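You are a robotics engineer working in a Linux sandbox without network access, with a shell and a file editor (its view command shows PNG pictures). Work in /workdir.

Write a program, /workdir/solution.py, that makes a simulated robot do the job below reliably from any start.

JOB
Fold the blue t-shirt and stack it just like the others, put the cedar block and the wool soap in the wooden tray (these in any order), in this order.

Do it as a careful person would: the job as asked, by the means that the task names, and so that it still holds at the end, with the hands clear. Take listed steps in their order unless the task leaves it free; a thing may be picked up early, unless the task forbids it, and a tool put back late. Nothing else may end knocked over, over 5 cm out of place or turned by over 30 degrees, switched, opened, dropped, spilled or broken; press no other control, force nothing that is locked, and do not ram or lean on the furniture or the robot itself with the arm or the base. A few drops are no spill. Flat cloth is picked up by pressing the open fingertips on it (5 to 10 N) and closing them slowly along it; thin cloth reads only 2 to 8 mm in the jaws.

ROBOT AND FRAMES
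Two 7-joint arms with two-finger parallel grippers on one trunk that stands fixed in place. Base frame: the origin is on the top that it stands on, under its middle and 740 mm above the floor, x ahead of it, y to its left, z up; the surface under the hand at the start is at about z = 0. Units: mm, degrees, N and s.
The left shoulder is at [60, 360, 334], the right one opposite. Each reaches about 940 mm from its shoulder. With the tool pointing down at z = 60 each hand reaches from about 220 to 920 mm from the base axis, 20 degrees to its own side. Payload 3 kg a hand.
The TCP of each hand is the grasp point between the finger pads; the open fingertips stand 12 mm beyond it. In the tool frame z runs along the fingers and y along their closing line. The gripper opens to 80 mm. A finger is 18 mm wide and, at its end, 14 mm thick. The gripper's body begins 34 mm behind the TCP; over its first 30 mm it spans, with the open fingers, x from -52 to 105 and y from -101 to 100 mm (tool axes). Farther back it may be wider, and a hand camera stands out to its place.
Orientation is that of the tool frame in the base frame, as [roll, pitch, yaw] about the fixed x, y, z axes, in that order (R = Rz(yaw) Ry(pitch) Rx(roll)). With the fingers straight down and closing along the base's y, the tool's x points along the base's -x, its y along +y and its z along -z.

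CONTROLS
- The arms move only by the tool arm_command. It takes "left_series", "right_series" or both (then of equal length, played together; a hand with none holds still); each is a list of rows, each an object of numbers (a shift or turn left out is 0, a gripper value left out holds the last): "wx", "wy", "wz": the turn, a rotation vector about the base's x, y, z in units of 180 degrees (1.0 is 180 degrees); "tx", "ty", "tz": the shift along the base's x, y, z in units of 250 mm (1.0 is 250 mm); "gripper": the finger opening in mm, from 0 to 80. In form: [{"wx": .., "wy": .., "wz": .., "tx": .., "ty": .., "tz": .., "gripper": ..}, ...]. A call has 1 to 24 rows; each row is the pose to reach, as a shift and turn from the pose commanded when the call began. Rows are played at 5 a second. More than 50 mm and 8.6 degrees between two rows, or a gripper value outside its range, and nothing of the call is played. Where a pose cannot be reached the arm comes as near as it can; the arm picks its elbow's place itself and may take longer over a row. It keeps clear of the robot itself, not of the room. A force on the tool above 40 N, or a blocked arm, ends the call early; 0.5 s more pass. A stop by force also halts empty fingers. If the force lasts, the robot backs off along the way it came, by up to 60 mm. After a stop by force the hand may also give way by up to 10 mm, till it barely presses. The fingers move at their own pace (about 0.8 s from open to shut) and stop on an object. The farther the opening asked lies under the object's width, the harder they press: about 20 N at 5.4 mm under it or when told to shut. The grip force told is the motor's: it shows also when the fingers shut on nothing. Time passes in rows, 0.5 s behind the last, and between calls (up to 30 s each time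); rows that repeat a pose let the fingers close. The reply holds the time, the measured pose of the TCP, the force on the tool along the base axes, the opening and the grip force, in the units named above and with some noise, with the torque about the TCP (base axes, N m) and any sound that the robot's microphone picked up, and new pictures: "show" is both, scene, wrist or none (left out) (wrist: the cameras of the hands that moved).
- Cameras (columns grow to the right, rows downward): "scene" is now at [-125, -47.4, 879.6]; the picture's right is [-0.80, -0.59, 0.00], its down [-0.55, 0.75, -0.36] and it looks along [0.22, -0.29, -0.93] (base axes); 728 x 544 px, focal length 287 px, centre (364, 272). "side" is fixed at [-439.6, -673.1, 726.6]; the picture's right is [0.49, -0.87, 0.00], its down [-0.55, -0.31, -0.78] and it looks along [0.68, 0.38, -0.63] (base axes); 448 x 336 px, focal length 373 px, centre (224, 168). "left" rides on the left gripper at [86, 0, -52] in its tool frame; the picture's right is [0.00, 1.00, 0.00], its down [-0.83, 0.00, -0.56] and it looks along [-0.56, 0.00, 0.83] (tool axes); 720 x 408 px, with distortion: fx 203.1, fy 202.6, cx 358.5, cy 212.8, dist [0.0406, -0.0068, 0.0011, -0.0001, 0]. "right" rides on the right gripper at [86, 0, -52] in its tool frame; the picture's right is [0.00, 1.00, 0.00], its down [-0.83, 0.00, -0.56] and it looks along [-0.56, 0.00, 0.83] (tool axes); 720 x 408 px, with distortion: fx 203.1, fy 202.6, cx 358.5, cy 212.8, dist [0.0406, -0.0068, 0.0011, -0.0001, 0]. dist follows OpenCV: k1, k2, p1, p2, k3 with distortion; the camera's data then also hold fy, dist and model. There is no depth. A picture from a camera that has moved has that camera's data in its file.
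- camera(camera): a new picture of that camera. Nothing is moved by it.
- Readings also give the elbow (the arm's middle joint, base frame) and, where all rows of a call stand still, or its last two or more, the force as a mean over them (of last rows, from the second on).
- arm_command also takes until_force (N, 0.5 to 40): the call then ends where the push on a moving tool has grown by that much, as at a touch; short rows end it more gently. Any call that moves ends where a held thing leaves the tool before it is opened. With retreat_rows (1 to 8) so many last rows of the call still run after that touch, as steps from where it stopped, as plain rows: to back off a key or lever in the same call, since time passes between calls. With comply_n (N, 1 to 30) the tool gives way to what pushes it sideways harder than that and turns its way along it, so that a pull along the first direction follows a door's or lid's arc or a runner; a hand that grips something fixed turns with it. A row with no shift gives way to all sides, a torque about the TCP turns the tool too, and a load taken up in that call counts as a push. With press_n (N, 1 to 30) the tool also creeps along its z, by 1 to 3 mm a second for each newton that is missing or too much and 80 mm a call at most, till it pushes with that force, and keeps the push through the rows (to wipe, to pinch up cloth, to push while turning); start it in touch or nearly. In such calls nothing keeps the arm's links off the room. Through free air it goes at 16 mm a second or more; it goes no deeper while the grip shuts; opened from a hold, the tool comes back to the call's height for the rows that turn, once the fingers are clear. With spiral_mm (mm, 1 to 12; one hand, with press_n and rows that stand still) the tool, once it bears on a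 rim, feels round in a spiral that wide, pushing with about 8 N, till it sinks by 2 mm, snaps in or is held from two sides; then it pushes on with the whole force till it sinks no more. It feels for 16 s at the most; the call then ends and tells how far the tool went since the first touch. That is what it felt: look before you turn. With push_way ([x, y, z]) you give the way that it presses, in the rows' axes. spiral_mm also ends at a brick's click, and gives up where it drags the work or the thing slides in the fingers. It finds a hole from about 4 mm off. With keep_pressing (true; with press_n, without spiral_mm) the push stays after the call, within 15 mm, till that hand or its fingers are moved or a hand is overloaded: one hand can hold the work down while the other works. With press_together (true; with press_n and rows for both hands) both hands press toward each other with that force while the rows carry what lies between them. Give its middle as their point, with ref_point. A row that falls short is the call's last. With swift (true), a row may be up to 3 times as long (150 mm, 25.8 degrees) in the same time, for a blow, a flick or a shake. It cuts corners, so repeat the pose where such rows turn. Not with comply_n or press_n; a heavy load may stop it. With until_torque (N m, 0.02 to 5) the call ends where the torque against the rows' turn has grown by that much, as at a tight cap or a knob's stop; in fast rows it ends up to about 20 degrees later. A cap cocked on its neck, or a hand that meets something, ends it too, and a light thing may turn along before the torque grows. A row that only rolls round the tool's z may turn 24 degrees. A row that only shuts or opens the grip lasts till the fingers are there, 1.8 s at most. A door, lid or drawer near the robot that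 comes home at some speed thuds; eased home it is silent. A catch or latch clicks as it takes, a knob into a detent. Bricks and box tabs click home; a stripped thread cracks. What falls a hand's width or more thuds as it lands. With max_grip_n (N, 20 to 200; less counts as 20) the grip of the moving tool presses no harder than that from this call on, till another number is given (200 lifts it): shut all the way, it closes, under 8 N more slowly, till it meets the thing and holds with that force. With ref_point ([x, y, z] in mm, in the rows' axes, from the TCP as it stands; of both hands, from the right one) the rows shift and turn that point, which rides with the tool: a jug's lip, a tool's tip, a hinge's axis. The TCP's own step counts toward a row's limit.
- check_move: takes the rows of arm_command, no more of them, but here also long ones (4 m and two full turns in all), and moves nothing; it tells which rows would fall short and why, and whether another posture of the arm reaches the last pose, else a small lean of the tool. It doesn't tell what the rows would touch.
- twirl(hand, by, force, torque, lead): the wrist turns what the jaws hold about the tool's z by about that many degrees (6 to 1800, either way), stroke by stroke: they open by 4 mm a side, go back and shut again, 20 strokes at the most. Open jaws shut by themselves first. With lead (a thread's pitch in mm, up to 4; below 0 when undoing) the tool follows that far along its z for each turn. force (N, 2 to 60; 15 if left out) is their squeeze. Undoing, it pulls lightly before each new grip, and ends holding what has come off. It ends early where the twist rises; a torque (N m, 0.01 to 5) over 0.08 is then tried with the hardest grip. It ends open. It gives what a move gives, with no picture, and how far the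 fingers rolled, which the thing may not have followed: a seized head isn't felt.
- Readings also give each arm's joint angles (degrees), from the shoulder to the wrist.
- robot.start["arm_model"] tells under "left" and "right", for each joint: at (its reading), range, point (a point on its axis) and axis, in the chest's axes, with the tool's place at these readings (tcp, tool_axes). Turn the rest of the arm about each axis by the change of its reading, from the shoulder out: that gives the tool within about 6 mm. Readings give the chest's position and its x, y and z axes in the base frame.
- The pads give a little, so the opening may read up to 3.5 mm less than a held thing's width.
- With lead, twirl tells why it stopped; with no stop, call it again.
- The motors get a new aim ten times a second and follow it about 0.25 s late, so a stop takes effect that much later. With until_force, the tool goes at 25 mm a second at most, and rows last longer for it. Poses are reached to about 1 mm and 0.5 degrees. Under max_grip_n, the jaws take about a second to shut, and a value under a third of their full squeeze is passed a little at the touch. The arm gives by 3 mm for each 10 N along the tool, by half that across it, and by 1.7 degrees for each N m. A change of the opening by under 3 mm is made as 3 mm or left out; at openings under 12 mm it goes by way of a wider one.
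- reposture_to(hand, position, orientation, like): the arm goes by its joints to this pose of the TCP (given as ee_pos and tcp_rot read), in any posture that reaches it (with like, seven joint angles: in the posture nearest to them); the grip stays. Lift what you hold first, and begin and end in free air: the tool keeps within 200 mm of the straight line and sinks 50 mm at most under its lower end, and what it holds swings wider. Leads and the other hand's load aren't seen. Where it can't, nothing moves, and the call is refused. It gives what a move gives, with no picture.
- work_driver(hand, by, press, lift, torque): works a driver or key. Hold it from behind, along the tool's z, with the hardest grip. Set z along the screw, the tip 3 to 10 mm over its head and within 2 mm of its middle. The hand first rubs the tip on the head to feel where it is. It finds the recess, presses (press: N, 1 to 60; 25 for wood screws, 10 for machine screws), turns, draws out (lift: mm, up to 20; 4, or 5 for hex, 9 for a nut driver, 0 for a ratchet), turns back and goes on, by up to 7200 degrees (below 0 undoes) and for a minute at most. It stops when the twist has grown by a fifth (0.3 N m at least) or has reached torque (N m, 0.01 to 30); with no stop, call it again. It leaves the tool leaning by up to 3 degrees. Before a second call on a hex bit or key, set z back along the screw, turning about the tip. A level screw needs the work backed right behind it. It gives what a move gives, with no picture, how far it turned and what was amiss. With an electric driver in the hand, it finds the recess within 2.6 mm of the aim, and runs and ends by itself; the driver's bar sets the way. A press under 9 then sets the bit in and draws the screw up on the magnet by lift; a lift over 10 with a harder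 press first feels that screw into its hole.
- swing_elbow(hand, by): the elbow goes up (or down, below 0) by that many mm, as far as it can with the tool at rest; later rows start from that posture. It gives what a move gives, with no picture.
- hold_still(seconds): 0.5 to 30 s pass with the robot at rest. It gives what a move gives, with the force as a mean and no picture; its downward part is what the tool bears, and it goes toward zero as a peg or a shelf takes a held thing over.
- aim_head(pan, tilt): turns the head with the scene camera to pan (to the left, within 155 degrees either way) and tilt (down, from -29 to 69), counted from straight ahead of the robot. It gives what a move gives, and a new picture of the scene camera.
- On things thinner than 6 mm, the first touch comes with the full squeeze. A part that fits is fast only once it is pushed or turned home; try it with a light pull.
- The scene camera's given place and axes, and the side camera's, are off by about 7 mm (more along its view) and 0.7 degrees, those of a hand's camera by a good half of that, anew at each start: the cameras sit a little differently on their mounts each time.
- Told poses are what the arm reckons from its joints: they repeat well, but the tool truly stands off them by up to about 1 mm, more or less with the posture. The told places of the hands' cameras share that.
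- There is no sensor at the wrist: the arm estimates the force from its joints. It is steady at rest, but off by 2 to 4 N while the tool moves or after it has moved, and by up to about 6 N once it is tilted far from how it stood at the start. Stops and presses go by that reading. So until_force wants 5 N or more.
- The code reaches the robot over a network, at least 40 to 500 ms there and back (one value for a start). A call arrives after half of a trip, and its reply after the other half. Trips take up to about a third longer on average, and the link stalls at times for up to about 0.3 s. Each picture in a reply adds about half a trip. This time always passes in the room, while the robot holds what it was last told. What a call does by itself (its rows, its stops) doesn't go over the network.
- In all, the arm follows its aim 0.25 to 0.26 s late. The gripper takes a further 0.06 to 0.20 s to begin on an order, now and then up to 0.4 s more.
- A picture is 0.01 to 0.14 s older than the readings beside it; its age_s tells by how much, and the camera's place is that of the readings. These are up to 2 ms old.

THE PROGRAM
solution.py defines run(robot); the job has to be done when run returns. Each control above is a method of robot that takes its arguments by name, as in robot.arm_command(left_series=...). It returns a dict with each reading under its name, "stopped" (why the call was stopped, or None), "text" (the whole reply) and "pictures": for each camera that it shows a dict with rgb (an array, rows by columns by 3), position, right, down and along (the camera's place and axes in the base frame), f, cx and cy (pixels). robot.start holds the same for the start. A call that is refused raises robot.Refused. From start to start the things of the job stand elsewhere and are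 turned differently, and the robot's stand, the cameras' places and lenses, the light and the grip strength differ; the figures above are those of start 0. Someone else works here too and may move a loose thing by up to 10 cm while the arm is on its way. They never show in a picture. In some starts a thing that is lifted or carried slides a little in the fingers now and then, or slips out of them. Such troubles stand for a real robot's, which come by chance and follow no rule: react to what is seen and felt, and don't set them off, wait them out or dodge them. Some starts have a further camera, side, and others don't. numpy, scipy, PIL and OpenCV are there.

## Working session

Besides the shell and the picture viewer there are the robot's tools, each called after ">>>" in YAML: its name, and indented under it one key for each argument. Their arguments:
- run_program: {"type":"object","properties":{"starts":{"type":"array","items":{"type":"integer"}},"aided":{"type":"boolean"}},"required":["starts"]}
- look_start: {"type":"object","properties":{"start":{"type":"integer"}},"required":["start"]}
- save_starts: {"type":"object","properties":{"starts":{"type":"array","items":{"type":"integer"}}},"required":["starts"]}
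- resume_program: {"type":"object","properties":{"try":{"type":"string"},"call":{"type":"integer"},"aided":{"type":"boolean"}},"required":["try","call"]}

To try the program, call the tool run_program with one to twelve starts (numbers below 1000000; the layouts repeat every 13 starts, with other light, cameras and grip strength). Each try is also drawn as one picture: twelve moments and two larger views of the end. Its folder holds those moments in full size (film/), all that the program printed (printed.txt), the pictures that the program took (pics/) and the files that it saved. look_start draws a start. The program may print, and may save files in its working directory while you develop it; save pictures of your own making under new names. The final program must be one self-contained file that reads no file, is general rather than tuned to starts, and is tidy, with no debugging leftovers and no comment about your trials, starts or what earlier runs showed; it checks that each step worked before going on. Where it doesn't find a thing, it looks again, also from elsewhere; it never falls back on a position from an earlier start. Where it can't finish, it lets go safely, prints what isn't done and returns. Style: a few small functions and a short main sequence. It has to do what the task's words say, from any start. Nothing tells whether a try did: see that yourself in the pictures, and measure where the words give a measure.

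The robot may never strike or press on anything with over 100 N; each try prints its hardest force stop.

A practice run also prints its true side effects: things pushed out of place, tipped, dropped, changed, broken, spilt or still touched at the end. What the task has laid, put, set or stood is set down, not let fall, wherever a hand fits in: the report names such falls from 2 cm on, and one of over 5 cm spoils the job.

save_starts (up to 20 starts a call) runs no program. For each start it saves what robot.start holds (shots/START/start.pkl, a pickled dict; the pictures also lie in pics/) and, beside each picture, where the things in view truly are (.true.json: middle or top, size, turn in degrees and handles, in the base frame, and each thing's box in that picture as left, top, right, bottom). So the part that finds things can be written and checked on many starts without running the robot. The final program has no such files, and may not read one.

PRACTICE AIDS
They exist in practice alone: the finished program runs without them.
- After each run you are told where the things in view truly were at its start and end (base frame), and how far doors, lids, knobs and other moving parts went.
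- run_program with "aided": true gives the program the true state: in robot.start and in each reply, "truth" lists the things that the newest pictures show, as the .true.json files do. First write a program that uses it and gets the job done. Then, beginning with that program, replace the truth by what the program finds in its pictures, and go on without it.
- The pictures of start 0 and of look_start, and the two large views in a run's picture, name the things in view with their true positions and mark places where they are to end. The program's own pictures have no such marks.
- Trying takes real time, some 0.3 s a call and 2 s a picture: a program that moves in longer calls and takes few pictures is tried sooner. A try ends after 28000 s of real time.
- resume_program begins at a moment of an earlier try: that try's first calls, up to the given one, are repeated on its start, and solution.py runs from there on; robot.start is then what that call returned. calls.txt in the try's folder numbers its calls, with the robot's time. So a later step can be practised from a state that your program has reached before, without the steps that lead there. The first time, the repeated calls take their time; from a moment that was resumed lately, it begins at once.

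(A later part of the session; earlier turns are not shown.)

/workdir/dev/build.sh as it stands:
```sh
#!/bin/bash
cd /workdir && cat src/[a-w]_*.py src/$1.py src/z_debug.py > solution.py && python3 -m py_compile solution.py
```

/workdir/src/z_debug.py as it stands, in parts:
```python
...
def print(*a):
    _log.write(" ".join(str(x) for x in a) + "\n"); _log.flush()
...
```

```bash
cd /workdir && for s in 115 118 122; do echo == $s; wc -l runs/043_start$s/calls.txt; cat runs/043_start$s/printed.txt | head; done; head -30 runs/043_start118/calls.txt; ls runs/043_start118/pics | head -80
```

```text
== 115
301 runs/043_start115/calls.txt
== 118
282 runs/043_start118/calls.txt
== 122
291 runs/043_start122/calls.txt
1 2.7 s arm_command
2 5.1 s reposture_to
3 7.6 s reposture_to
4 10.4 s reposture_to
5 10.7 s camera
6 13.9 s reposture_to
7 16.8 s reposture_to
8 17.1 s camera
9 20.1 s reposture_to
10 24.5 s arm_command
11 26.1 s arm_command
12 29.0 s arm_command
13 32.6 s arm_command
14 36.6 s arm_command
15 39.0 s arm_command
16 40.9 s arm_command
17 42.8 s reposture_to
18 45.8 s reposture_to
19 46.1 s camera
20 49.2 s reposture_to
21 53.8 s arm_command
22 55.4 s arm_command
23 56.6 s arm_command
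24 61.1 s arm_command
25 65.2 s arm_command
26 67.6 s arm_command
27 69.2 s arm_command
28 70.9 s reposture_to
29 73.8 s reposture_to
30 74.0 s camera
000_left.json
000_left.png
000_right.json
000_right.png
000_scene.json
000_scene.png
000_side.json
000_side.png
007_left.json
007_left.png
011_left.json
011_left.png
026_left.json
026_left.png
041_left.json
041_left.png
060_left.json
060_left.png
080_left.json
080_left.png
097_left.json
097_left.png
114_left.json
114_left.png
134_left.json
134_left.png
153_left.json
153_left.png
169_left.json
169_left.png
173_right.json
173_right.png
175_right.json
175_right.png
188_right.json
188_right.png
190_right.json
190_right.png
202_right.json
202_right.png
207_left.json
207_left.png
210_right.json
210_right.png
225_right.json
225_right.png
228_left.json
228_left.png
232_left.json
232_left.png
247_right.json
247_right.png
250_left.json
250_left.png
253_right.json
253_right.png
269_right.json
269_right.png
273_right.json
273_right.png
275_right.json
275_right.png
280_right.json
280_right.png
282_right.json
282_right.png
296_right.json
296_right.png
298_right.json
298_right.png
302_right.json
302_right.png
304_right.json
304_right.png
308_right.json
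308_right.png
311_right.json
311_right.png
324_right.json
324_right.png
```

```bash
cd /workdir && dev/build.sh x_all && tail -3 solution.py
```

```text
    _li(self, *a, **k)
    print("  layout", _fmt(self.frame), "len %.0f" % self.length, "widths", _i(self.widths[::3]), "print", self.shirt.print_area, "sleeves", _i(self.sleeve(1)), _i(self.sleeve(-1)))
Layout.__init__ = _dli
```

>>> run_program:
  starts: [115,116,118,122]
  aided: true

```text
start 115: the program ran to its end; ended at 613 s after 293 calls; force stops 0; side effects: none; picture: runs/044_start115/film.png
truly, at the start (base frame, mm): blue tie-dyed t-shirt middle [172.0, -134.0, 32.0], its own corners (two of the hem, then the upper outer ends) [[251.0, -129.0, 1.0], [179.0, -139.0, 1.0], [123.0, -36.0, 1.0], [227.0, -211.0, 1.0]], the middle of its top edge [88.0, -112.0, 5.0], 21% lying open; cedar block middle [296.0, -445.0, 10.0], turned -100.0 degrees; market tray top [120.0, -632.0, 6.0], turned -88.0 degrees; wool soap middle [378.0, -445.0, 10.0], turned -94.0 degrees
truly, at the end (base frame, mm): blue tie-dyed t-shirt middle [103.0, -589.0, 59.0], its own corners (two of the hem, then the upper outer ends) [[185.0, -566.0, 56.0], [182.0, -638.0, 56.0], [129.0, -557.0, 52.0], [123.0, -615.0, 57.0]], the middle of its top edge [224.0, -599.0, 49.0], 30% lying open; cedar block middle [61.0, -750.0, 16.0], turned -180.0 degrees; market tray top [114.0, -627.0, 6.0], turned -90.0 degrees; wool soap middle [148.0, -747.0, 16.0], turned -179.0 degrees; folded teal t-shirt middle [110.0, -592.0, 37.0], turned -90.0 degrees; folded purple t-shirt middle [118.0, -591.0, 16.0], turned -91.0 degrees

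start 116: the program ran to its end; ended at 634 s after 292 calls; force stops 0; side effects: none; picture: runs/044_start116/film.png
truly, at the start (base frame, mm): blue tie-dyed t-shirt middle [172.0, -134.0, 32.0], its own corners (two of the hem, then the upper outer ends) [[251.0, -130.0, 1.0], [179.0, -139.0, 1.0], [123.0, -36.0, 1.0], [227.0, -211.0, 1.0]], the middle of its top edge [88.0, -112.0, 5.0], 21% lying open; cedar block middle [301.0, -441.0, 10.0], turned -60.0 degrees; market tray top [128.0, -666.0, 6.0], turned -89.0 degrees; wool soap middle [382.0, -444.0, 10.0], turned -102.0 degrees; folded teal t-shirt middle [124.0, -630.0, 37.0], turned -89.0 degrees; folded purple t-shirt middle [132.0, -628.0, 16.0], turned -90.0 degrees; wooden tray middle [128.0, -666.0, 11.0], turned -89.0 degrees
truly, at the end (base frame, mm): blue tie-dyed t-shirt middle [108.0, -591.0, 59.0], its own corners (two of the hem, then the upper outer ends) [[201.0, -565.0, 56.0], [197.0, -629.0, 61.0], [109.0, -571.0, 57.0], [132.0, -617.0, 57.0]], the middle of its top edge [228.0, -595.0, 49.0], 29% lying open; cedar block middle [87.0, -735.0, 16.0], turned -180.0 degrees; market tray top [130.0, -628.0, 6.0], turned -90.0 degrees; wool soap middle [178.0, -732.0, 16.0], turned -179.0 degrees; folded teal t-shirt middle [126.0, -593.0, 37.0], turned -90.0 degrees; folded purple t-shirt middle [134.0, -591.0, 16.0], turned -91.0 degrees; wooden tray middle [130.0, -628.0, 11.0], turned -90.0 degrees

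start 118: the program ran to its end; ended at 729 s after 320 calls; force stops 0; side effects: none; picture: runs/044_start118/film.png
truly, at the start (base frame, mm): blue tie-dyed t-shirt middle [172.0, -134.0, 32.0], its own corners (two of the hem, then the upper outer ends) [[251.0, -129.0, 1.0], [179.0, -139.0, 1.0], [123.0, -36.0, 1.0], [227.0, -211.0, 1.0]], the middle of its top edge [88.0, -112.0, 5.0], 21% lying open; cedar block middle [299.0, -473.0, 10.0], turned -111.0 degrees; market tray top [120.0, -618.0, 6.0], turned -90.0 degrees; wool soap middle [399.0, -484.0, 10.0], turned -97.0 degrees; folded teal t-shirt middle [116.0, -582.0, 37.0], turned -89.0 degrees; folded purple t-shirt middle [124.0, -580.0, 16.0], turned -90.0 degrees; wooden tray middle [120.0, -618.0, 11.0], turned -90.0 degrees
truly, at the end (base frame, mm): blue tie-dyed t-shirt middle [104.0, -593.0, 59.0], its own corners (two of the hem, then the upper outer ends) [[194.0, -571.0, 51.0], [182.0, -634.0, 60.0], [124.0, -591.0, 54.0], [111.0, -622.0, 59.0]], the middle of its top edge [230.0, -596.0, 50.0], 30% lying open; cedar block middle [68.0, -737.0, 16.0], turned 179.0 degrees; market tray top [118.0, -629.0, 6.0], turned -90.0 degrees; wool soap middle [157.0, -738.0, 16.0], turned 179.0 degrees; folded teal t-shirt middle [114.0, -593.0, 37.0], turned -90.0 degrees; folded purple t-shirt middle [122.0, -592.0, 16.0], turned -91.0 degrees

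start 122: the program ran to its end; ended at 622 s after 292 calls; force stops 0; side effects: none; picture: runs/044_start122/film.png
truly, at the start (base frame, mm): blue tie-dyed t-shirt middle [172.0, -134.0, 32.0], its own corners (two of the hem, then the upper outer ends) [[251.0, -129.0, 1.0], [179.0, -139.0, 1.0], [123.0, -36.0, 1.0], [227.0, -211.0, 1.0]], the middle of its top edge [88.0, -112.0, 5.0], 21% lying open; cedar block middle [296.0, -481.0, 10.0], turned -96.0 degrees; market tray top [106.0, -631.0, 6.0], turned -89.0 degrees; wool soap middle [400.0, -459.0, 10.0], turned -89.0 degrees; folded teal t-shirt middle [102.0, -595.0, 37.0], turned -89.0 degrees; folded purple t-shirt middle [110.0, -593.0, 16.0], turned -90.0 degrees; wooden tray middle [106.0, -631.0, 11.0], turned -89.0 degrees
truly, at the end (base frame, mm): blue tie-dyed t-shirt middle [80.0, -592.0, 59.0], its own corners (two of the hem, then the upper outer ends) [[165.0, -561.0, 55.0], [175.0, -625.0, 56.0], [87.0, -568.0, 52.0], [104.0, -608.0, 64.0]], the middle of its top edge [206.0, -606.0, 52.0], 30% lying open; cedar block middle [45.0, -743.0, 16.0], turned 180.0 degrees; market tray top [97.0, -629.0, 6.0], turned -90.0 degrees; wool soap middle [128.0, -740.0, 16.0], turned 180.0 degrees; folded teal t-shirt middle [94.0, -594.0, 37.0], turned -90.0 degrees
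```

```bash
cd /workdir && cp dev/final_v2.py solution.py && python3 - <<'E'
import re,glob
for d in sorted(glob.glob('runs/044_*')):
    ctx=''
    print('==',d)
    for l in open(d+'/log.txt'):
        if l.startswith('>'): ctx=l.strip()[:70]
        m=re.findall(r' f\[(-?\d+),(-?\d+),(-?\d+)\]',l)
        if m:
            f=max(sum(int(x)**2 for x in t)**.5 for t in m)
            if f>17 or 'SHORT' in l: print('%.0f'%f,ctx,'|',re.sub(r' q\[[^\]]*\]','',l.strip())[:170])
        if 'TROUBLE' in l or 'SHORT' in l: print(l.strip()[:200])
E
```

```text
== runs/044_start115
== runs/044_start116
== runs/044_start118
SHORT want [[545, -670, 51]] [[-33, 32, 2, 118, -7, 37, -25]]
SHORT want [[545, -670, 51]] [[-21, 34, -11, 116, 5, 37, -35]]
== runs/044_start122
```

```bash
cd /workdir && cat dev/final_check.py; python3 dev/final_check.py 044 115 116 118 122
```

```text
"""usage: final_check.py RUN S1 S2 ... : top-down views of packet, pile, stack and last strip look"""
import sys, glob, json, os, re
import numpy as np, cv2
sys.path.insert(0, '/workdir')
import importlib.util
spec = importlib.util.spec_from_file_location('sol', '/workdir/runs/040_start104/solution.py'); S = importlib.util.module_from_spec(spec); spec.loader.exec_module(S)
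def load(p):
    d = json.load(open(p[:-4] + '.json'))
    for k in ('position','right','down','along'): d[k] = np.array(d[k], float)
    d['rgb'] = cv2.imread(p)[..., ::-1].copy()
    return d
def top(pic, c, z, r=170, cell=1.0):
    xy, rgb = S.sample(pic, S.around(c, r), z, cell)
    im = np.clip(rgb, 0, 255).astype(np.uint8)[::-1, ::-1, ::-1].copy()
    return im
run = sys.argv[1]
rows = []
for s in sys.argv[2:]:
    d = f'/workdir/runs/{run}_start{s}/pics'
    lefts = sorted(glob.glob(d + '/*_left.png')); rights = sorted(glob.glob(d + '/*_right.png'))
    pile, packet, stack = [load(p) for p in lefts[-3:]]
    last = load(rights[-1])
    def centre(pic, z):
        v = S.View(pic, z, S.around(pic['position'][:2] + (20, 0), 260), 2.0)
        o = v.patch(v.with_print(v.is_cloth()), 8000)
        return (o.min(0) + o.max(0)) / 2
    tiles = []
    cpk = S.Shirt(*(lambda v: (v, v.patch(v.with_print(v.is_blue()), 8000)))(S.View(packet, 20))).centre
    tiles.append(top(packet, cpk, 20))
    cp = pile['position'][:2] + (0, 0)
    v = S.View(pile, 40, S.around((280, -20), 190), 1.5)
    o = v.patch(v.with_print(v.is_cloth() & ~v.is_blue()), 8000)
    cp = (o.min(0) + o.max(0)) / 2; half = (o.max(0) - o.min(0)) / 2
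    t1, t2 = top(pile, cp, 40), top(stack, cp, 68)
    for t in (t1, t2):
        cv2.rectangle(t, (170 - 95, 170 - 115), (170 + 95, 170 + 115), (0, 255, 255), 1)
    tiles += [t1, t2]
    tiles.append(top(last, last['position'][:2] + (40, 40), 40))
    row = np.hstack([cv2.resize(t, (340, 340)) for t in tiles])
    cv2.putText(row, s, (4, 20), 0, 0.7, (0, 0, 0), 2)
    rows.append(row)
cv2.imwrite('/workdir/dev/final_check.png', np.vstack(rows))
```

```bash
cd /workdir && sed -n 1,14p runs/044_start118/log.txt | cut -c1-220; python3 - <<'E'
import re,glob
for d in sorted(glob.glob('runs/044_*')):
    ctx=''
    print('==',d)
    for l in open(d+'/log.txt'):
        if l.startswith('>'): ctx=l.strip()[:50]
        m=re.findall(r' f\[(-?\d+), ?(-?\d+), ?(-?\d+)\]',l)
        if m:
            f=max(sum(int(x)**2 for x in t)**.5 for t in m)
            if f>15 or 'STOP' in l: print('%.0f'%f,ctx,'|',re.sub(r' q\[[^\]]*\]','',l.strip())[:190])
        if 'TROUBLE' in l or 'SHORT' in l: print(l.strip()[:200])
E
```

```text
> fold  
    #1 3   r [429, -480, 300] w79.9 f[-3, 0, 0] q[-71,-40,50,148,33,64,-44]
    #2 5 reposture_to  r [430, -480, 300] w79.9 f[-1, 1, 0] q[-20,-26,2,150,1,56,-19]
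    #3 8 reposture_to  l [430, 481, 300] w79.9 f[0, 0, 0] q[-19,-26,1,150,1,56,-18]
    #4 11 reposture_to  l [380, -40, 420] w79.9 f[1, 1, 0] q[39,1,6,103,15,92,44]
LOOK 1 #5 [([[251, -129, 1], [179, -139, 1], [123, -36, 1], [227, -211, 1]], [88, -112, 5], 111.0)]
    #6 14 reposture_to  l [430, 481, 300] w79.9 f[0, 0, -1] q[-19,-26,1,150,1,56,-19]
> loosen  Shirt<centre=[165, -139] print_area=4588> 
    #7 17 reposture_to  l [245, -139, 330] w79.9 f[-1, 1, -1] q[36,4,28,114,19,74,56]
LOOK 2 #8 [([[251, -129, 1], [179, -139, 1], [123, -36, 1], [227, -211, 1]], [88, -112, 5], 111.0)]
    #9 20 reposture_to  l [430, 481, 300] w79.9 f[0, 1, 0] q[-19,-26,1,150,1,56,-19]
> drag_out  left [172, -136] -60 1 {opening:70,heights:(72,45,17,14)}
> pinch  {left:([172, -136],R)} {opening:70,heights:(72,45,17,14)}
    #10 25   l [171, -137, 106] w70.0 f[-1, 1, -2] q[31,23,44,134,-31,33,40]
== runs/044_start115
2 > carry  ((545,-670)) R 0 | #144 294  STOP(stopped in row 4 (right hand): the force on the tool changed by as much as was asked; the commanded pose now l) r [545, -670, 20] w55.4 f[-1, 2, 1]
== runs/044_start116
3 > carry  ((545,-670)) R 0 | #144 319  STOP(stopped in row 4 (right hand): the force on the tool changed by as much as was asked; the commanded pose now l) r [545, -670, 20] w55.6 f[-2, 0, 2]
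2 > carry  ([482, -629],[382, -732],[87, -732]) R 6 | #253 559  STOP(stopped in row 3 (right hand): the force on the tool changed by as much as was asked; the commanded pose now l) r [87, -732, 25] w49.2 f[-2, 1, 0]
2 > carry  ([481, -629],[381, -732],[178, -732]) R 6 | #280 613  STOP(stopped in row 3 (right hand): the force on the tool changed by as much as was asked; the commanded pose now l) r [178, -732, 26] w55.2 f[-2, 0, 1]
== runs/044_start118
17 > scoop  {left:([303, 186],R,[0, 1]),right:([351,  | #77 192   l [302, 206, 15] w35.8 f[-1, -1, 3] r [354, -207, 17] w35.6 f[-2, 0, 17]
2 > carry  ((545,-670)) R 0 | #144 334  STOP(stopped in row 12 (right hand): the held thing left the tool; the commanded pose is now the measured one) r [540, -663, 51] w0.0 f[-2, 0, 0]
SHORT want [[545, -670, 51]] [[-33, 32, 2, 118, -7, 37, -25]]
0 > carry  ((545,-670)) R 0 | #157 357  STOP(stopped in row 5 (right hand): the held thing left the tool; the commanded pose is now the measured one) r [545, -671, 50] w0.0 f[0, 0, 0]
SHORT want [[545, -670, 51]] [[-21, 34, -11, 116, 5, 37, -35]]
1 > carry  ([465, -636],[363, -737],[68, -732]) R 6 | #281 644  STOP(stopped in row 3 (right hand): the force on the tool changed by as much as was asked; the commanded pose now l) r [69, -732, 28] w49.1 f[-1, 1, 0]
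2 > carry  ([466, -636],[364, -738],[158, -734]) R 6 | #308 704  STOP(stopped in row 3 (right hand): the force on the tool changed by as much as was asked; the commanded pose now l) r [158, -734, 26] w55.1 f[0, 1, 2]
== runs/044_start122
1 > carry  ([440, -629],[340, -732],[45, -732]) R 6 | #253 544  STOP(stopped in row 3 (right hand): the force on the tool changed by as much as was asked; the commanded pose now l) r [46, -732, 26] w49.3 f[0, 1, 0]
```

View /workdir/dev/final_check.png

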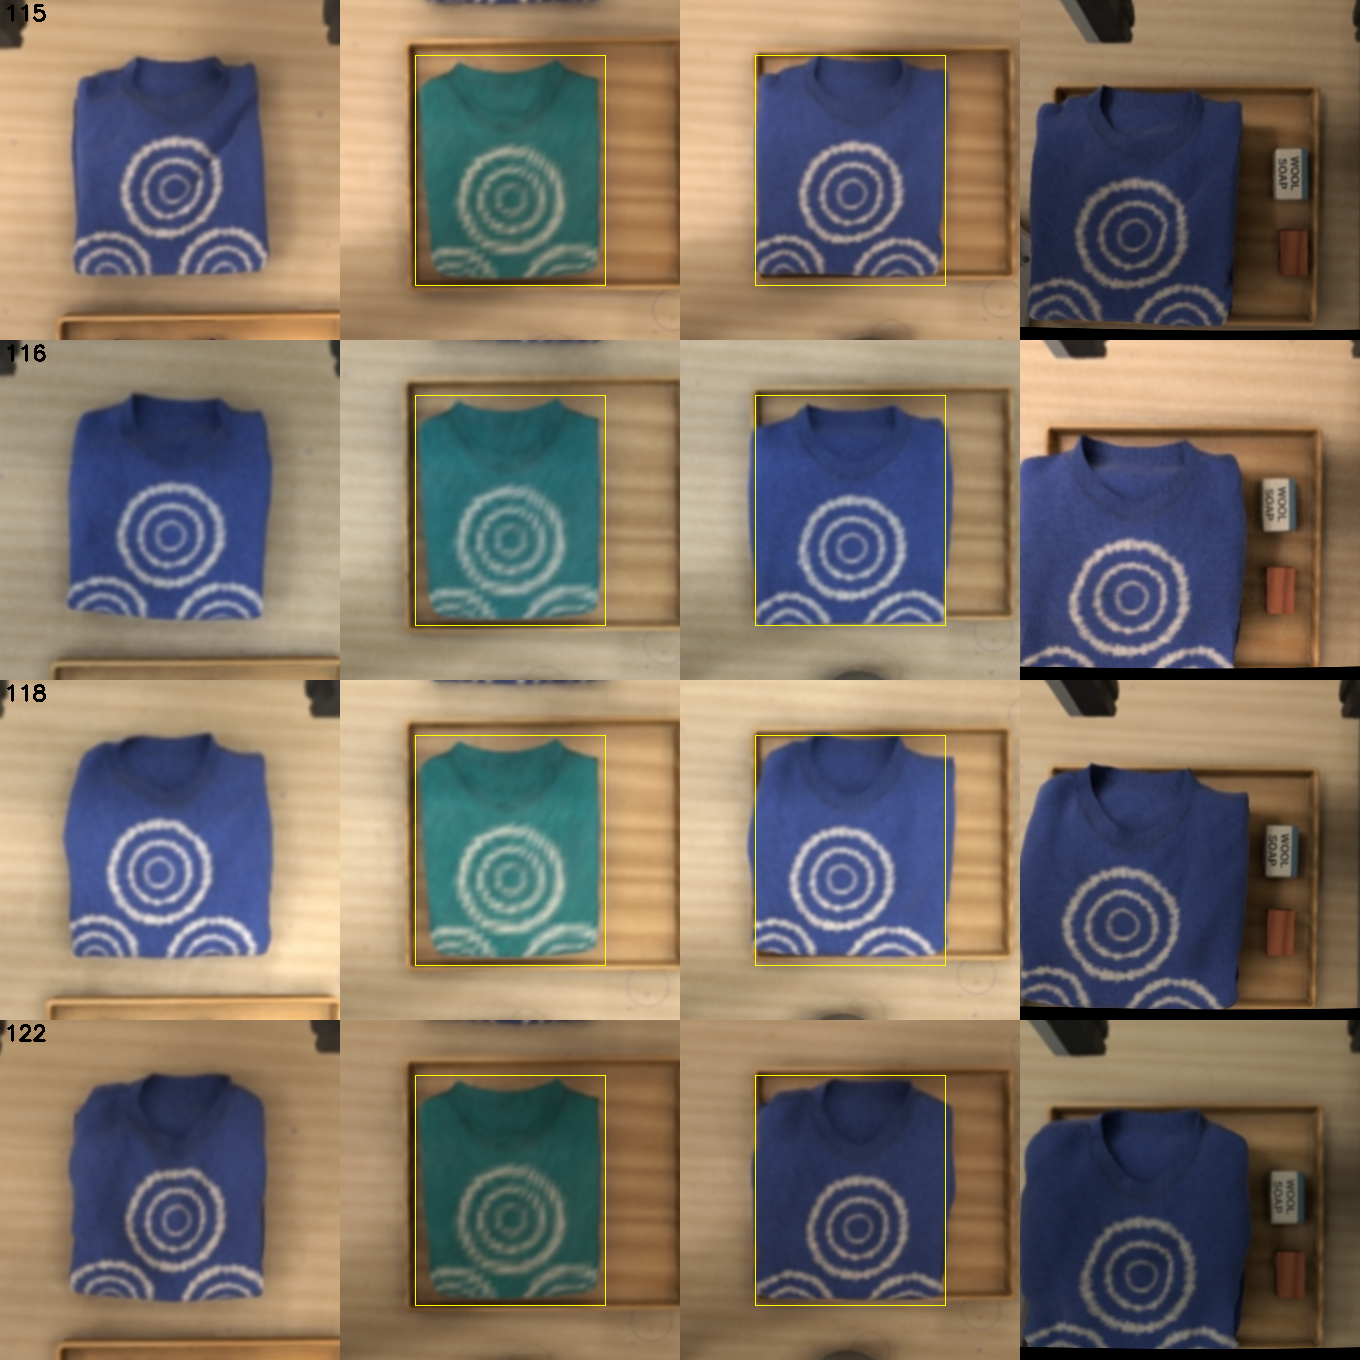

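```bash
cd /workdir && python3 - <<'E'
import re
def calls(d):
    out=[];t0=0
    for l in open(d+'/calls.txt'):
        p=l.split()
        if len(p)>=4 and p[0].isdigit():
            t=float(p[1]); out.append((int(p[0]),p[3],t-t0)); t0=t
    return out
for s in (115,118,122):
  for r in ('043','044'):
    c=calls(f'runs/{r}_start{s}')
    print('==',r,s)
    seg=[];
    for n,k,dt in c:
        if k=='camera':
            if n>50: print(' ',n,' '.join(seg))
            seg=[]
        else: seg.append(('R' if k.startswith('rep') else '')+'%.1f'%dt)
    print('  end',' '.join(seg))
E
```

```text
== 043 115
  57 R2.7 4.7 1.4 2.2 2.9 1.8 1.6 3.5 2.2 1.9 R2.0 R2.1 R2.8
  71 R2.7 3.9 1.4 1.2 2.9 1.5 1.9 4.6 2.1 1.4 R2.2 R2.2 R2.7
  86 R2.7 R1.9 R1.7 1.2 1.4 1.7 0.8 2.7 0.8 1.9 1.9 R1.4 R1.7 R2.7
  103 R2.7 R1.8 R2.9 1.2 1.3 2.3 3.4 0.7 2.2 1.3 R2.4 0.8 2.2 1.3 R2.6 R2.6
  120 R2.9 R1.7 R3.0 1.3 1.3 1.8 3.4 0.7 2.2 1.3 R2.6 0.8 2.1 1.4 R2.7 R2.6
  134 R2.7 R2.2 R2.2 1.8 1.3 1.8 1.7 4.4 2.3 1.2 R2.5 R2.6 R2.3
  137 R2.7 R1.1
  139 R1.7
  151 1.3 4.4 1.7 3.3 1.9 0.9 1.2 1.1 1.8 R1.0 R1.0
  153 R1.5
  161 1.3 4.2 0.7 1.0 1.5 R1.4 R1.2
  163 R1.7
  174 1.1 4.4 1.8 3.1 1.8 1.2 1.1 1.2 R2.0 R2.4
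  178 6.5 R2.2 R3.1
  181 R2.4 R2.5
  194 R7.2 1.4 1.8 1.2 5.3 5.4 2.2 0.9 1.4 1.6 R2.5 R2.5
  197 R6.6 R2.6
  200 R3.3 R3.1
  214 R3.2 R1.8 R1.8 1.2 1.4 2.2 5.4 1.0 2.1 1.7 R2.2 R2.8 R3.3
  217 R6.7 R2.7
  220 R2.7 R2.5
  234 R7.0 1.3 1.8 1.2 5.4 5.3 2.2 1.0 2.1 1.5 2.2 R3.4 R3.2
  244 R6.2 1.3 1.7 0.9 1.4 1.6 2.1 R3.1 R2.4
  248 5.8 R2.3 R2.5
  250 R4.9
  254 3.0 R1.8 R1.9
  256 R2.2
  269 1.1 4.4 1.6 5.4 2.1 1.6 1.0 1.1 1.2 2.8 R2.7 R2.4
  271 R4.6
  275 2.3 R1.8 R2.4
  277 R4.9
  281 2.4 R1.7 R2.0
  283 R1.3
  296 1.3 4.4 1.6 5.4 1.6 1.9 1.0 1.1 1.2 2.4 R2.7 R2.4
  298 R4.6
  end 1.6 2.2 R1.8
== 044 115
  57 R2.7 4.6 1.4 2.2 2.9 1.6 1.5 3.6 2.2 1.9 R2.2 R2.1 R2.6
  71 R2.7 4.0 1.4 1.2 2.9 1.5 1.9 4.6 2.2 1.3 R2.4 R2.2 R2.6
  86 R2.8 R1.9 R1.7 1.4 1.3 1.8 0.9 2.5 0.8 2.0 1.4 R1.6 R1.5 R2.8
  103 R2.8 R1.7 R3.1 1.3 1.4 1.7 3.4 0.8 2.1 1.4 R2.6 0.7 2.2 1.3 R2.6 R2.6
  120 R2.8 R1.7 R2.9 1.2 1.3 1.8 3.5 0.8 2.1 1.5 R2.6 0.8 2.2 1.3 R2.7 R2.6
  134 R2.7 R2.3 R2.2 1.7 1.3 1.8 1.9 4.1 2.0 1.7 R2.5 R2.5 R2.5
  137 R2.5 R1.1
  139 R1.6
  151 1.3 4.4 1.7 3.5 2.2 1.0 1.2 1.1 1.9 R1.0 R1.0
  153 R1.5
  164 1.3 4.3 1.7 3.2 1.8 0.9 1.2 1.3 R2.1 R2.4
  168 5.9 R2.2 R3.1
  171 R3.2 R2.4
  184 R6.3 1.4 1.8 1.1 5.4 5.3 2.4 1.2 1.3 1.4 R2.7 R2.5
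  187 R6.2 R2.6
  190 R2.6 R3.1
  204 R3.2 R1.8 R2.6 1.9 1.4 2.3 5.3 0.8 2.2 1.6 R2.2 R3.0 R2.7
  207 R6.6 R2.6
  210 R2.6 R2.7
  224 R7.5 2.6 1.8 1.1 5.4 5.4 2.3 1.0 1.3 1.4 2.2 R3.4 R2.4
  236 R6.6 1.4 1.8 1.1 1.0 1.2 1.5 1.5 2.2 R3.1 R2.4
  240 7.1 R2.3 R2.4
  242 R6.0
  246 2.4 R1.8 R1.6
  248 R1.5
  261 1.2 4.3 1.7 5.4 2.1 1.6 1.2 1.1 1.2 2.7 R2.8 R2.4
  263 R6.3
  267 2.5 R1.8 R2.4
  269 R5.7
  273 2.4 R1.8 R2.0
  275 R1.4
  288 1.1 4.4 1.7 5.3 1.6 1.6 0.9 1.2 1.3 2.6 R2.7 R2.5
  290 R6.2
  end 0.9 2.2 R1.8
== 043 118
  58 R3.0 4.9 1.5 5.8 3.8 1.6 2.0 3.9 2.4 2.8 R2.3 R2.3 R3.0
  72 R3.1 4.2 1.6 1.4 3.1 1.7 2.2 4.8 2.3 1.6 R2.4 R2.4 R2.9
  87 R3.0 R2.1 R1.9 1.9 1.6 2.0 1.1 3.5 1.0 2.2 1.8 R1.7 R1.8 R2.8
  104 R3.1 R1.9 R3.2 1.5 1.6 2.0 3.6 0.9 2.6 1.6 R2.7 0.9 2.4 1.6 R2.7 R3.0
  121 R3.1 R1.9 R3.3 1.4 1.6 2.0 3.7 1.0 2.4 1.6 R2.7 1.0 2.3 1.6 R2.9 R2.8
  135 R3.1 R2.3 R2.4 2.1 1.6 2.0 1.4 4.4 2.1 1.4 R2.7 R2.9 R2.7
  138 R2.9 R1.3
  140 R2.0
  152 1.7 4.6 1.9 3.2 2.0 1.2 1.5 1.4 2.0 R1.2 R1.3
  154 R1.9
  165 2.0 4.6 1.8 3.4 2.4 1.1 1.4 1.4 R2.2 R2.6
  169 6.0 R2.4 R3.3
  172 R3.5 R2.7
  185 R7.6 1.6 2.0 1.4 5.6 5.5 2.4 1.2 1.7 1.8 R2.8 R2.8
  188 R6.7 R3.0
  191 R3.0 R3.3
  205 R3.6 R2.7 R2.0 2.1 1.6 2.0 5.5 1.1 2.4 1.9 R2.5 R2.3 R2.8
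  208 R6.7 R3.0
  211 R2.9 R2.8
  225 R7.5 1.7 2.0 1.4 5.6 5.6 2.4 1.3 1.6 1.8 2.4 R3.6 R2.6
  229 5.6 R2.5 R2.8
  231 R5.5
  235 3.4 R2.8 R1.9
  237 R1.7
  250 1.5 4.6 1.8 5.6 2.4 1.8 1.2 1.3 1.6 3.0 R3.0 R2.6
  252 R5.6
  256 2.7 R2.0 R2.7
  258 R5.2
  262 3.4 R2.0 R2.9
  264 R1.8
  277 1.5 4.6 1.8 6.4 1.7 2.6 1.1 1.4 1.4 2.6 R2.9 R2.7
  279 R5.2
  end 1.3 2.4 R2.0
== 044 118
  58 R3.0 4.7 1.6 2.2 3.1 2.0 1.7 3.8 2.4 1.5 R2.5 R2.3 R2.8
  72 R3.1 4.1 1.6 1.4 3.2 1.6 2.2 4.9 2.4 1.7 R2.6 R2.5 R2.9
  87 R3.2 R2.1 R1.9 1.6 1.6 2.0 0.9 3.2 1.0 2.4 1.9 R1.7 R2.7 R3.6
  104 R3.1 R2.0 R3.1 1.5 1.5 2.0 3.6 1.0 2.4 2.1 R2.6 1.0 2.4 1.5 R3.0 R2.9
  121 R3.1 R2.0 R3.2 1.3 1.6 2.0 3.6 1.0 2.4 2.1 R2.7 1.0 2.4 1.6 R2.7 R3.0
  135 R3.0 R2.7 R2.5 2.1 1.6 2.0 1.5 4.7 2.2 1.3 R2.8 R2.7 R3.3
  138 R2.8 R1.3
  140 R2.0
  151 1.7 4.6 1.9 3.2 1.6 1.3 1.4 2.1 R1.2 R2.2
  153 R1.9
  164 1.6 4.6 1.9 2.3 1.6 1.4 1.3 2.0 R1.3 R2.2
  166 R1.9
  176 1.7 4.6 1.8 1.6 1.4 1.2 2.1 R1.3 R2.1
  178 R1.8
  190 1.4 4.6 1.9 1.8 2.0 1.2 1.4 1.3 2.2 R1.2 R1.3
  192 R1.9
  203 1.9 4.5 1.9 3.4 2.0 1.4 1.4 1.4 R2.2 R2.6
  207 6.6 R2.4 R2.6
  210 R2.9 R2.7
  223 R7.3 1.6 2.1 1.3 5.6 5.6 2.4 1.1 1.6 1.8 R2.8 R2.7
  226 R7.2 R2.8
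  229 R3.7 R3.4
  243 R3.6 R2.2 R1.9 1.3 1.6 2.0 5.6 1.0 2.4 1.9 R2.4 R3.0 R3.5
  246 R7.8 R2.8
  249 R2.9 R2.8
  263 R8.0 1.6 2.0 1.4 6.4 5.6 2.3 2.2 1.5 1.8 2.4 R3.6 R2.6
  267 7.0 R2.5 R2.6
  269 R6.6
  273 2.8 R1.8 R1.9
  275 R1.8
  288 1.4 4.6 1.9 5.6 2.4 2.0 1.2 1.4 1.4 3.0 R3.0 R2.6
  290 R6.7
  294 2.6 R1.9 R2.6
  296 R5.6
  300 2.7 R1.9 R2.3
  302 R1.8
  315 1.5 4.6 1.8 5.6 1.8 2.2 1.2 1.4 1.4 2.5 R3.0 R2.7
  317 R6.4
  end 1.4 2.3 R1.9
== 043 122
  57 R2.7 4.8 1.4 5.6 2.9 1.4 1.6 3.6 2.2 1.3 R2.2 R2.1 R2.6
  71 R2.7 3.9 1.5 1.4 3.1 1.4 2.0 4.6 2.1 1.4 R2.2 R2.2 R2.6
  86 R2.8 R1.9 R1.7 1.2 1.4 1.8 0.7 2.7 0.8 2.1 1.9 R1.5 R1.8 R2.6
  103 R2.8 R1.7 R3.1 1.2 1.3 1.8 3.4 0.7 2.2 1.9 R2.4 0.8 2.1 1.4 R2.8 R2.6
  120 R3.1 R1.7 R3.4 1.3 1.4 1.8 3.3 0.8 2.2 1.8 R2.8 0.8 2.1 1.4 R2.5 R2.8
  134 R2.9 R2.5 R2.3 1.7 1.4 1.7 1.4 4.5 2.0 1.1 R2.5 R2.6 R3.2
  137 R3.2 R1.1
  139 R1.6
  147 1.2 4.1 0.8 1.0 1.1 R1.2 R0.9
  149 R1.7
  161 1.3 4.4 1.7 3.6 1.8 1.1 1.2 1.2 1.7 R1.0 R1.0
  163 R1.5
  174 1.1 4.4 1.6 3.2 1.8 1.2 1.2 1.1 R2.1 R2.4
  178 6.2 R2.2 R2.3
  181 R2.5 R2.4
  194 R6.8 1.4 1.8 1.2 5.3 5.4 2.4 0.9 1.4 1.6 R2.7 R2.5
  197 R6.1 R2.5
  200 R2.7 R3.2
  214 R2.7 R2.6 R1.7 2.0 1.3 1.8 5.4 0.9 2.2 1.7 R3.0 R2.8 R3.2
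  217 R6.0 R3.4
  220 R2.7 R2.6
  234 R6.8 1.4 1.8 1.2 5.4 5.4 2.3 1.0 1.4 1.5 2.2 R3.4 R2.4
  238 5.5 R2.2 R2.4
  240 R4.8
  244 2.4 R1.8 R1.7
  246 R1.4
  259 1.1 4.4 1.6 5.4 2.2 1.5 1.0 1.2 1.1 2.8 R2.7 R2.5
  261 R4.9
  265 2.5 R1.8 R2.5
  267 R4.7
  271 2.3 R1.9 R2.0
  273 R1.5
  286 1.2 4.4 1.6 5.4 1.6 1.5 1.0 1.2 1.1 2.6 R2.8 R2.4
  288 R4.7
  end 0.9 2.2 R1.8
== 044 122
  57 R2.7 5.0 1.3 5.6 2.8 1.7 1.5 3.8 2.2 1.8 R2.1 R2.1 R3.4
  71 R2.7 3.9 1.3 1.2 3.0 1.6 1.9 4.6 2.3 1.4 R2.2 R2.9 R3.4
  86 R2.7 R1.8 R1.7 1.9 1.4 1.7 0.8 1.6 0.8 2.2 1.9 R1.4 R2.3 R3.3
  103 R2.8 R1.7 R3.2 1.3 1.4 1.7 3.4 0.8 2.1 1.6 R2.4 0.8 2.2 1.4 R2.6 R2.8
  120 R2.7 R1.7 R3.1 1.3 1.4 1.8 3.5 0.8 2.1 1.4 R2.6 0.8 2.1 1.4 R2.6 R2.6
  134 R2.8 R2.2 R2.2 1.7 1.4 1.8 1.9 4.5 1.9 1.7 R2.6 R2.5 R3.1
  137 R3.2 R1.1
  139 R2.4
  148 1.1 4.4 1.4 1.5 2.0 0.9 R1.2 R1.0
  150 R1.9
  162 1.5 4.5 1.7 3.0 1.8 0.9 1.2 1.2 1.7 R1.0 R1.0
  164 R1.6
  175 1.2 4.3 1.7 3.2 1.8 1.0 1.1 1.2 R2.1 R2.3
  179 6.1 R3.0 R2.5
  182 R2.4 R2.5
  195 R7.3 1.4 1.8 1.2 5.3 5.4 2.4 1.0 1.3 1.4 R2.6 R2.6
  198 R7.2 R2.7
  201 R2.6 R3.1
  215 R3.2 R1.8 R1.7 1.1 1.4 2.3 5.3 0.8 2.2 1.7 R2.3 R2.1 R2.6
  218 R6.0 R2.6
  221 R2.7 R2.5
  235 R6.4 1.4 1.8 1.2 5.3 5.4 2.4 1.0 1.5 1.5 2.2 R3.4 R2.5
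  239 7.0 R2.2 R2.4
  241 R5.7
  245 2.3 R1.9 R1.7
  247 R1.5
  260 1.1 4.4 1.7 5.4 2.1 2.0 1.0 1.2 1.2 3.5 R3.7 R2.4
  262 R5.9
  266 2.6 R1.8 R2.5
  268 R6.0
  272 3.1 R2.6 R2.0
  274 R1.5
  287 1.1 4.4 1.7 5.3 1.6 1.6 1.1 1.4 1.1 2.6 R2.7 R2.5
  289 R5.5
  end 1.0 2.2 R1.9
```

```bash
cd /workdir && cat > solution.py <<'E'
def run(robot):
    print(robot.start["text"][:900])
E
```

```text
(no output)
```

>>> resume_program:
  try: "043_start118"
  call: 87
  aided: true

```text
start 118: the program ran to its end; ended at 214 s after 0 calls; force stops 1, the hardest at 40 N; side effects: none; picture: runs/045_start118/film.png
truly, at the start (base frame, mm): blue tie-dyed t-shirt middle [172.0, -134.0, 32.0], its own corners (two of the hem, then the upper outer ends) [[251.0, -129.0, 1.0], [179.0, -139.0, 1.0], [123.0, -36.0, 1.0], [227.0, -211.0, 1.0]], the middle of its top edge [88.0, -112.0, 5.0], 21% lying open; cedar block middle [299.0, -473.0, 10.0], turned -111.0 degrees; market tray top [120.0, -618.0, 6.0], turned -90.0 degrees; wool soap middle [399.0, -484.0, 10.0], turned -97.0 degrees; folded teal t-shirt middle [116.0, -582.0, 37.0], turned -89.0 degrees; folded purple t-shirt middle [124.0, -580.0, 16.0], turned -90.0 degrees; wooden tray middle [120.0, -618.0, 11.0], turned -90.0 degrees
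truly, at the end (base frame, mm): blue tie-dyed t-shirt middle [411.0, -1.0, 4.0], its own corners (two of the hem, then the upper outer ends) [[634.0, 160.0, 13.0], [626.0, -157.0, 11.0], [304.0, -240.0, 3.0], [331.0, 205.0, 1.0]], the middle of its top edge [214.0, -2.0, 3.0], 94% lying open; cedar block middle [299.0, -473.0, 10.0], turned -111.0 degrees; market tray top [120.0, -618.0, 6.0], turned -90.0 degrees; wool soap middle [399.0, -484.0, 10.0], turned -97.0 degrees; folded teal t-shirt middle [116.0, -582.0, 37.0], turned -89.0 degrees; folded purple t-shirt middle [124.0, -580.0, 16.0], turned -90.0 degrees; wooden tray middle [120.0, -618.0, 11.0], turned -90.0 degrees
taken
```

```bash
cd /workdir && cp dev/final_v2.py solution.py; ls runs | tail -2
```

```text
044_start122
045_start118
```

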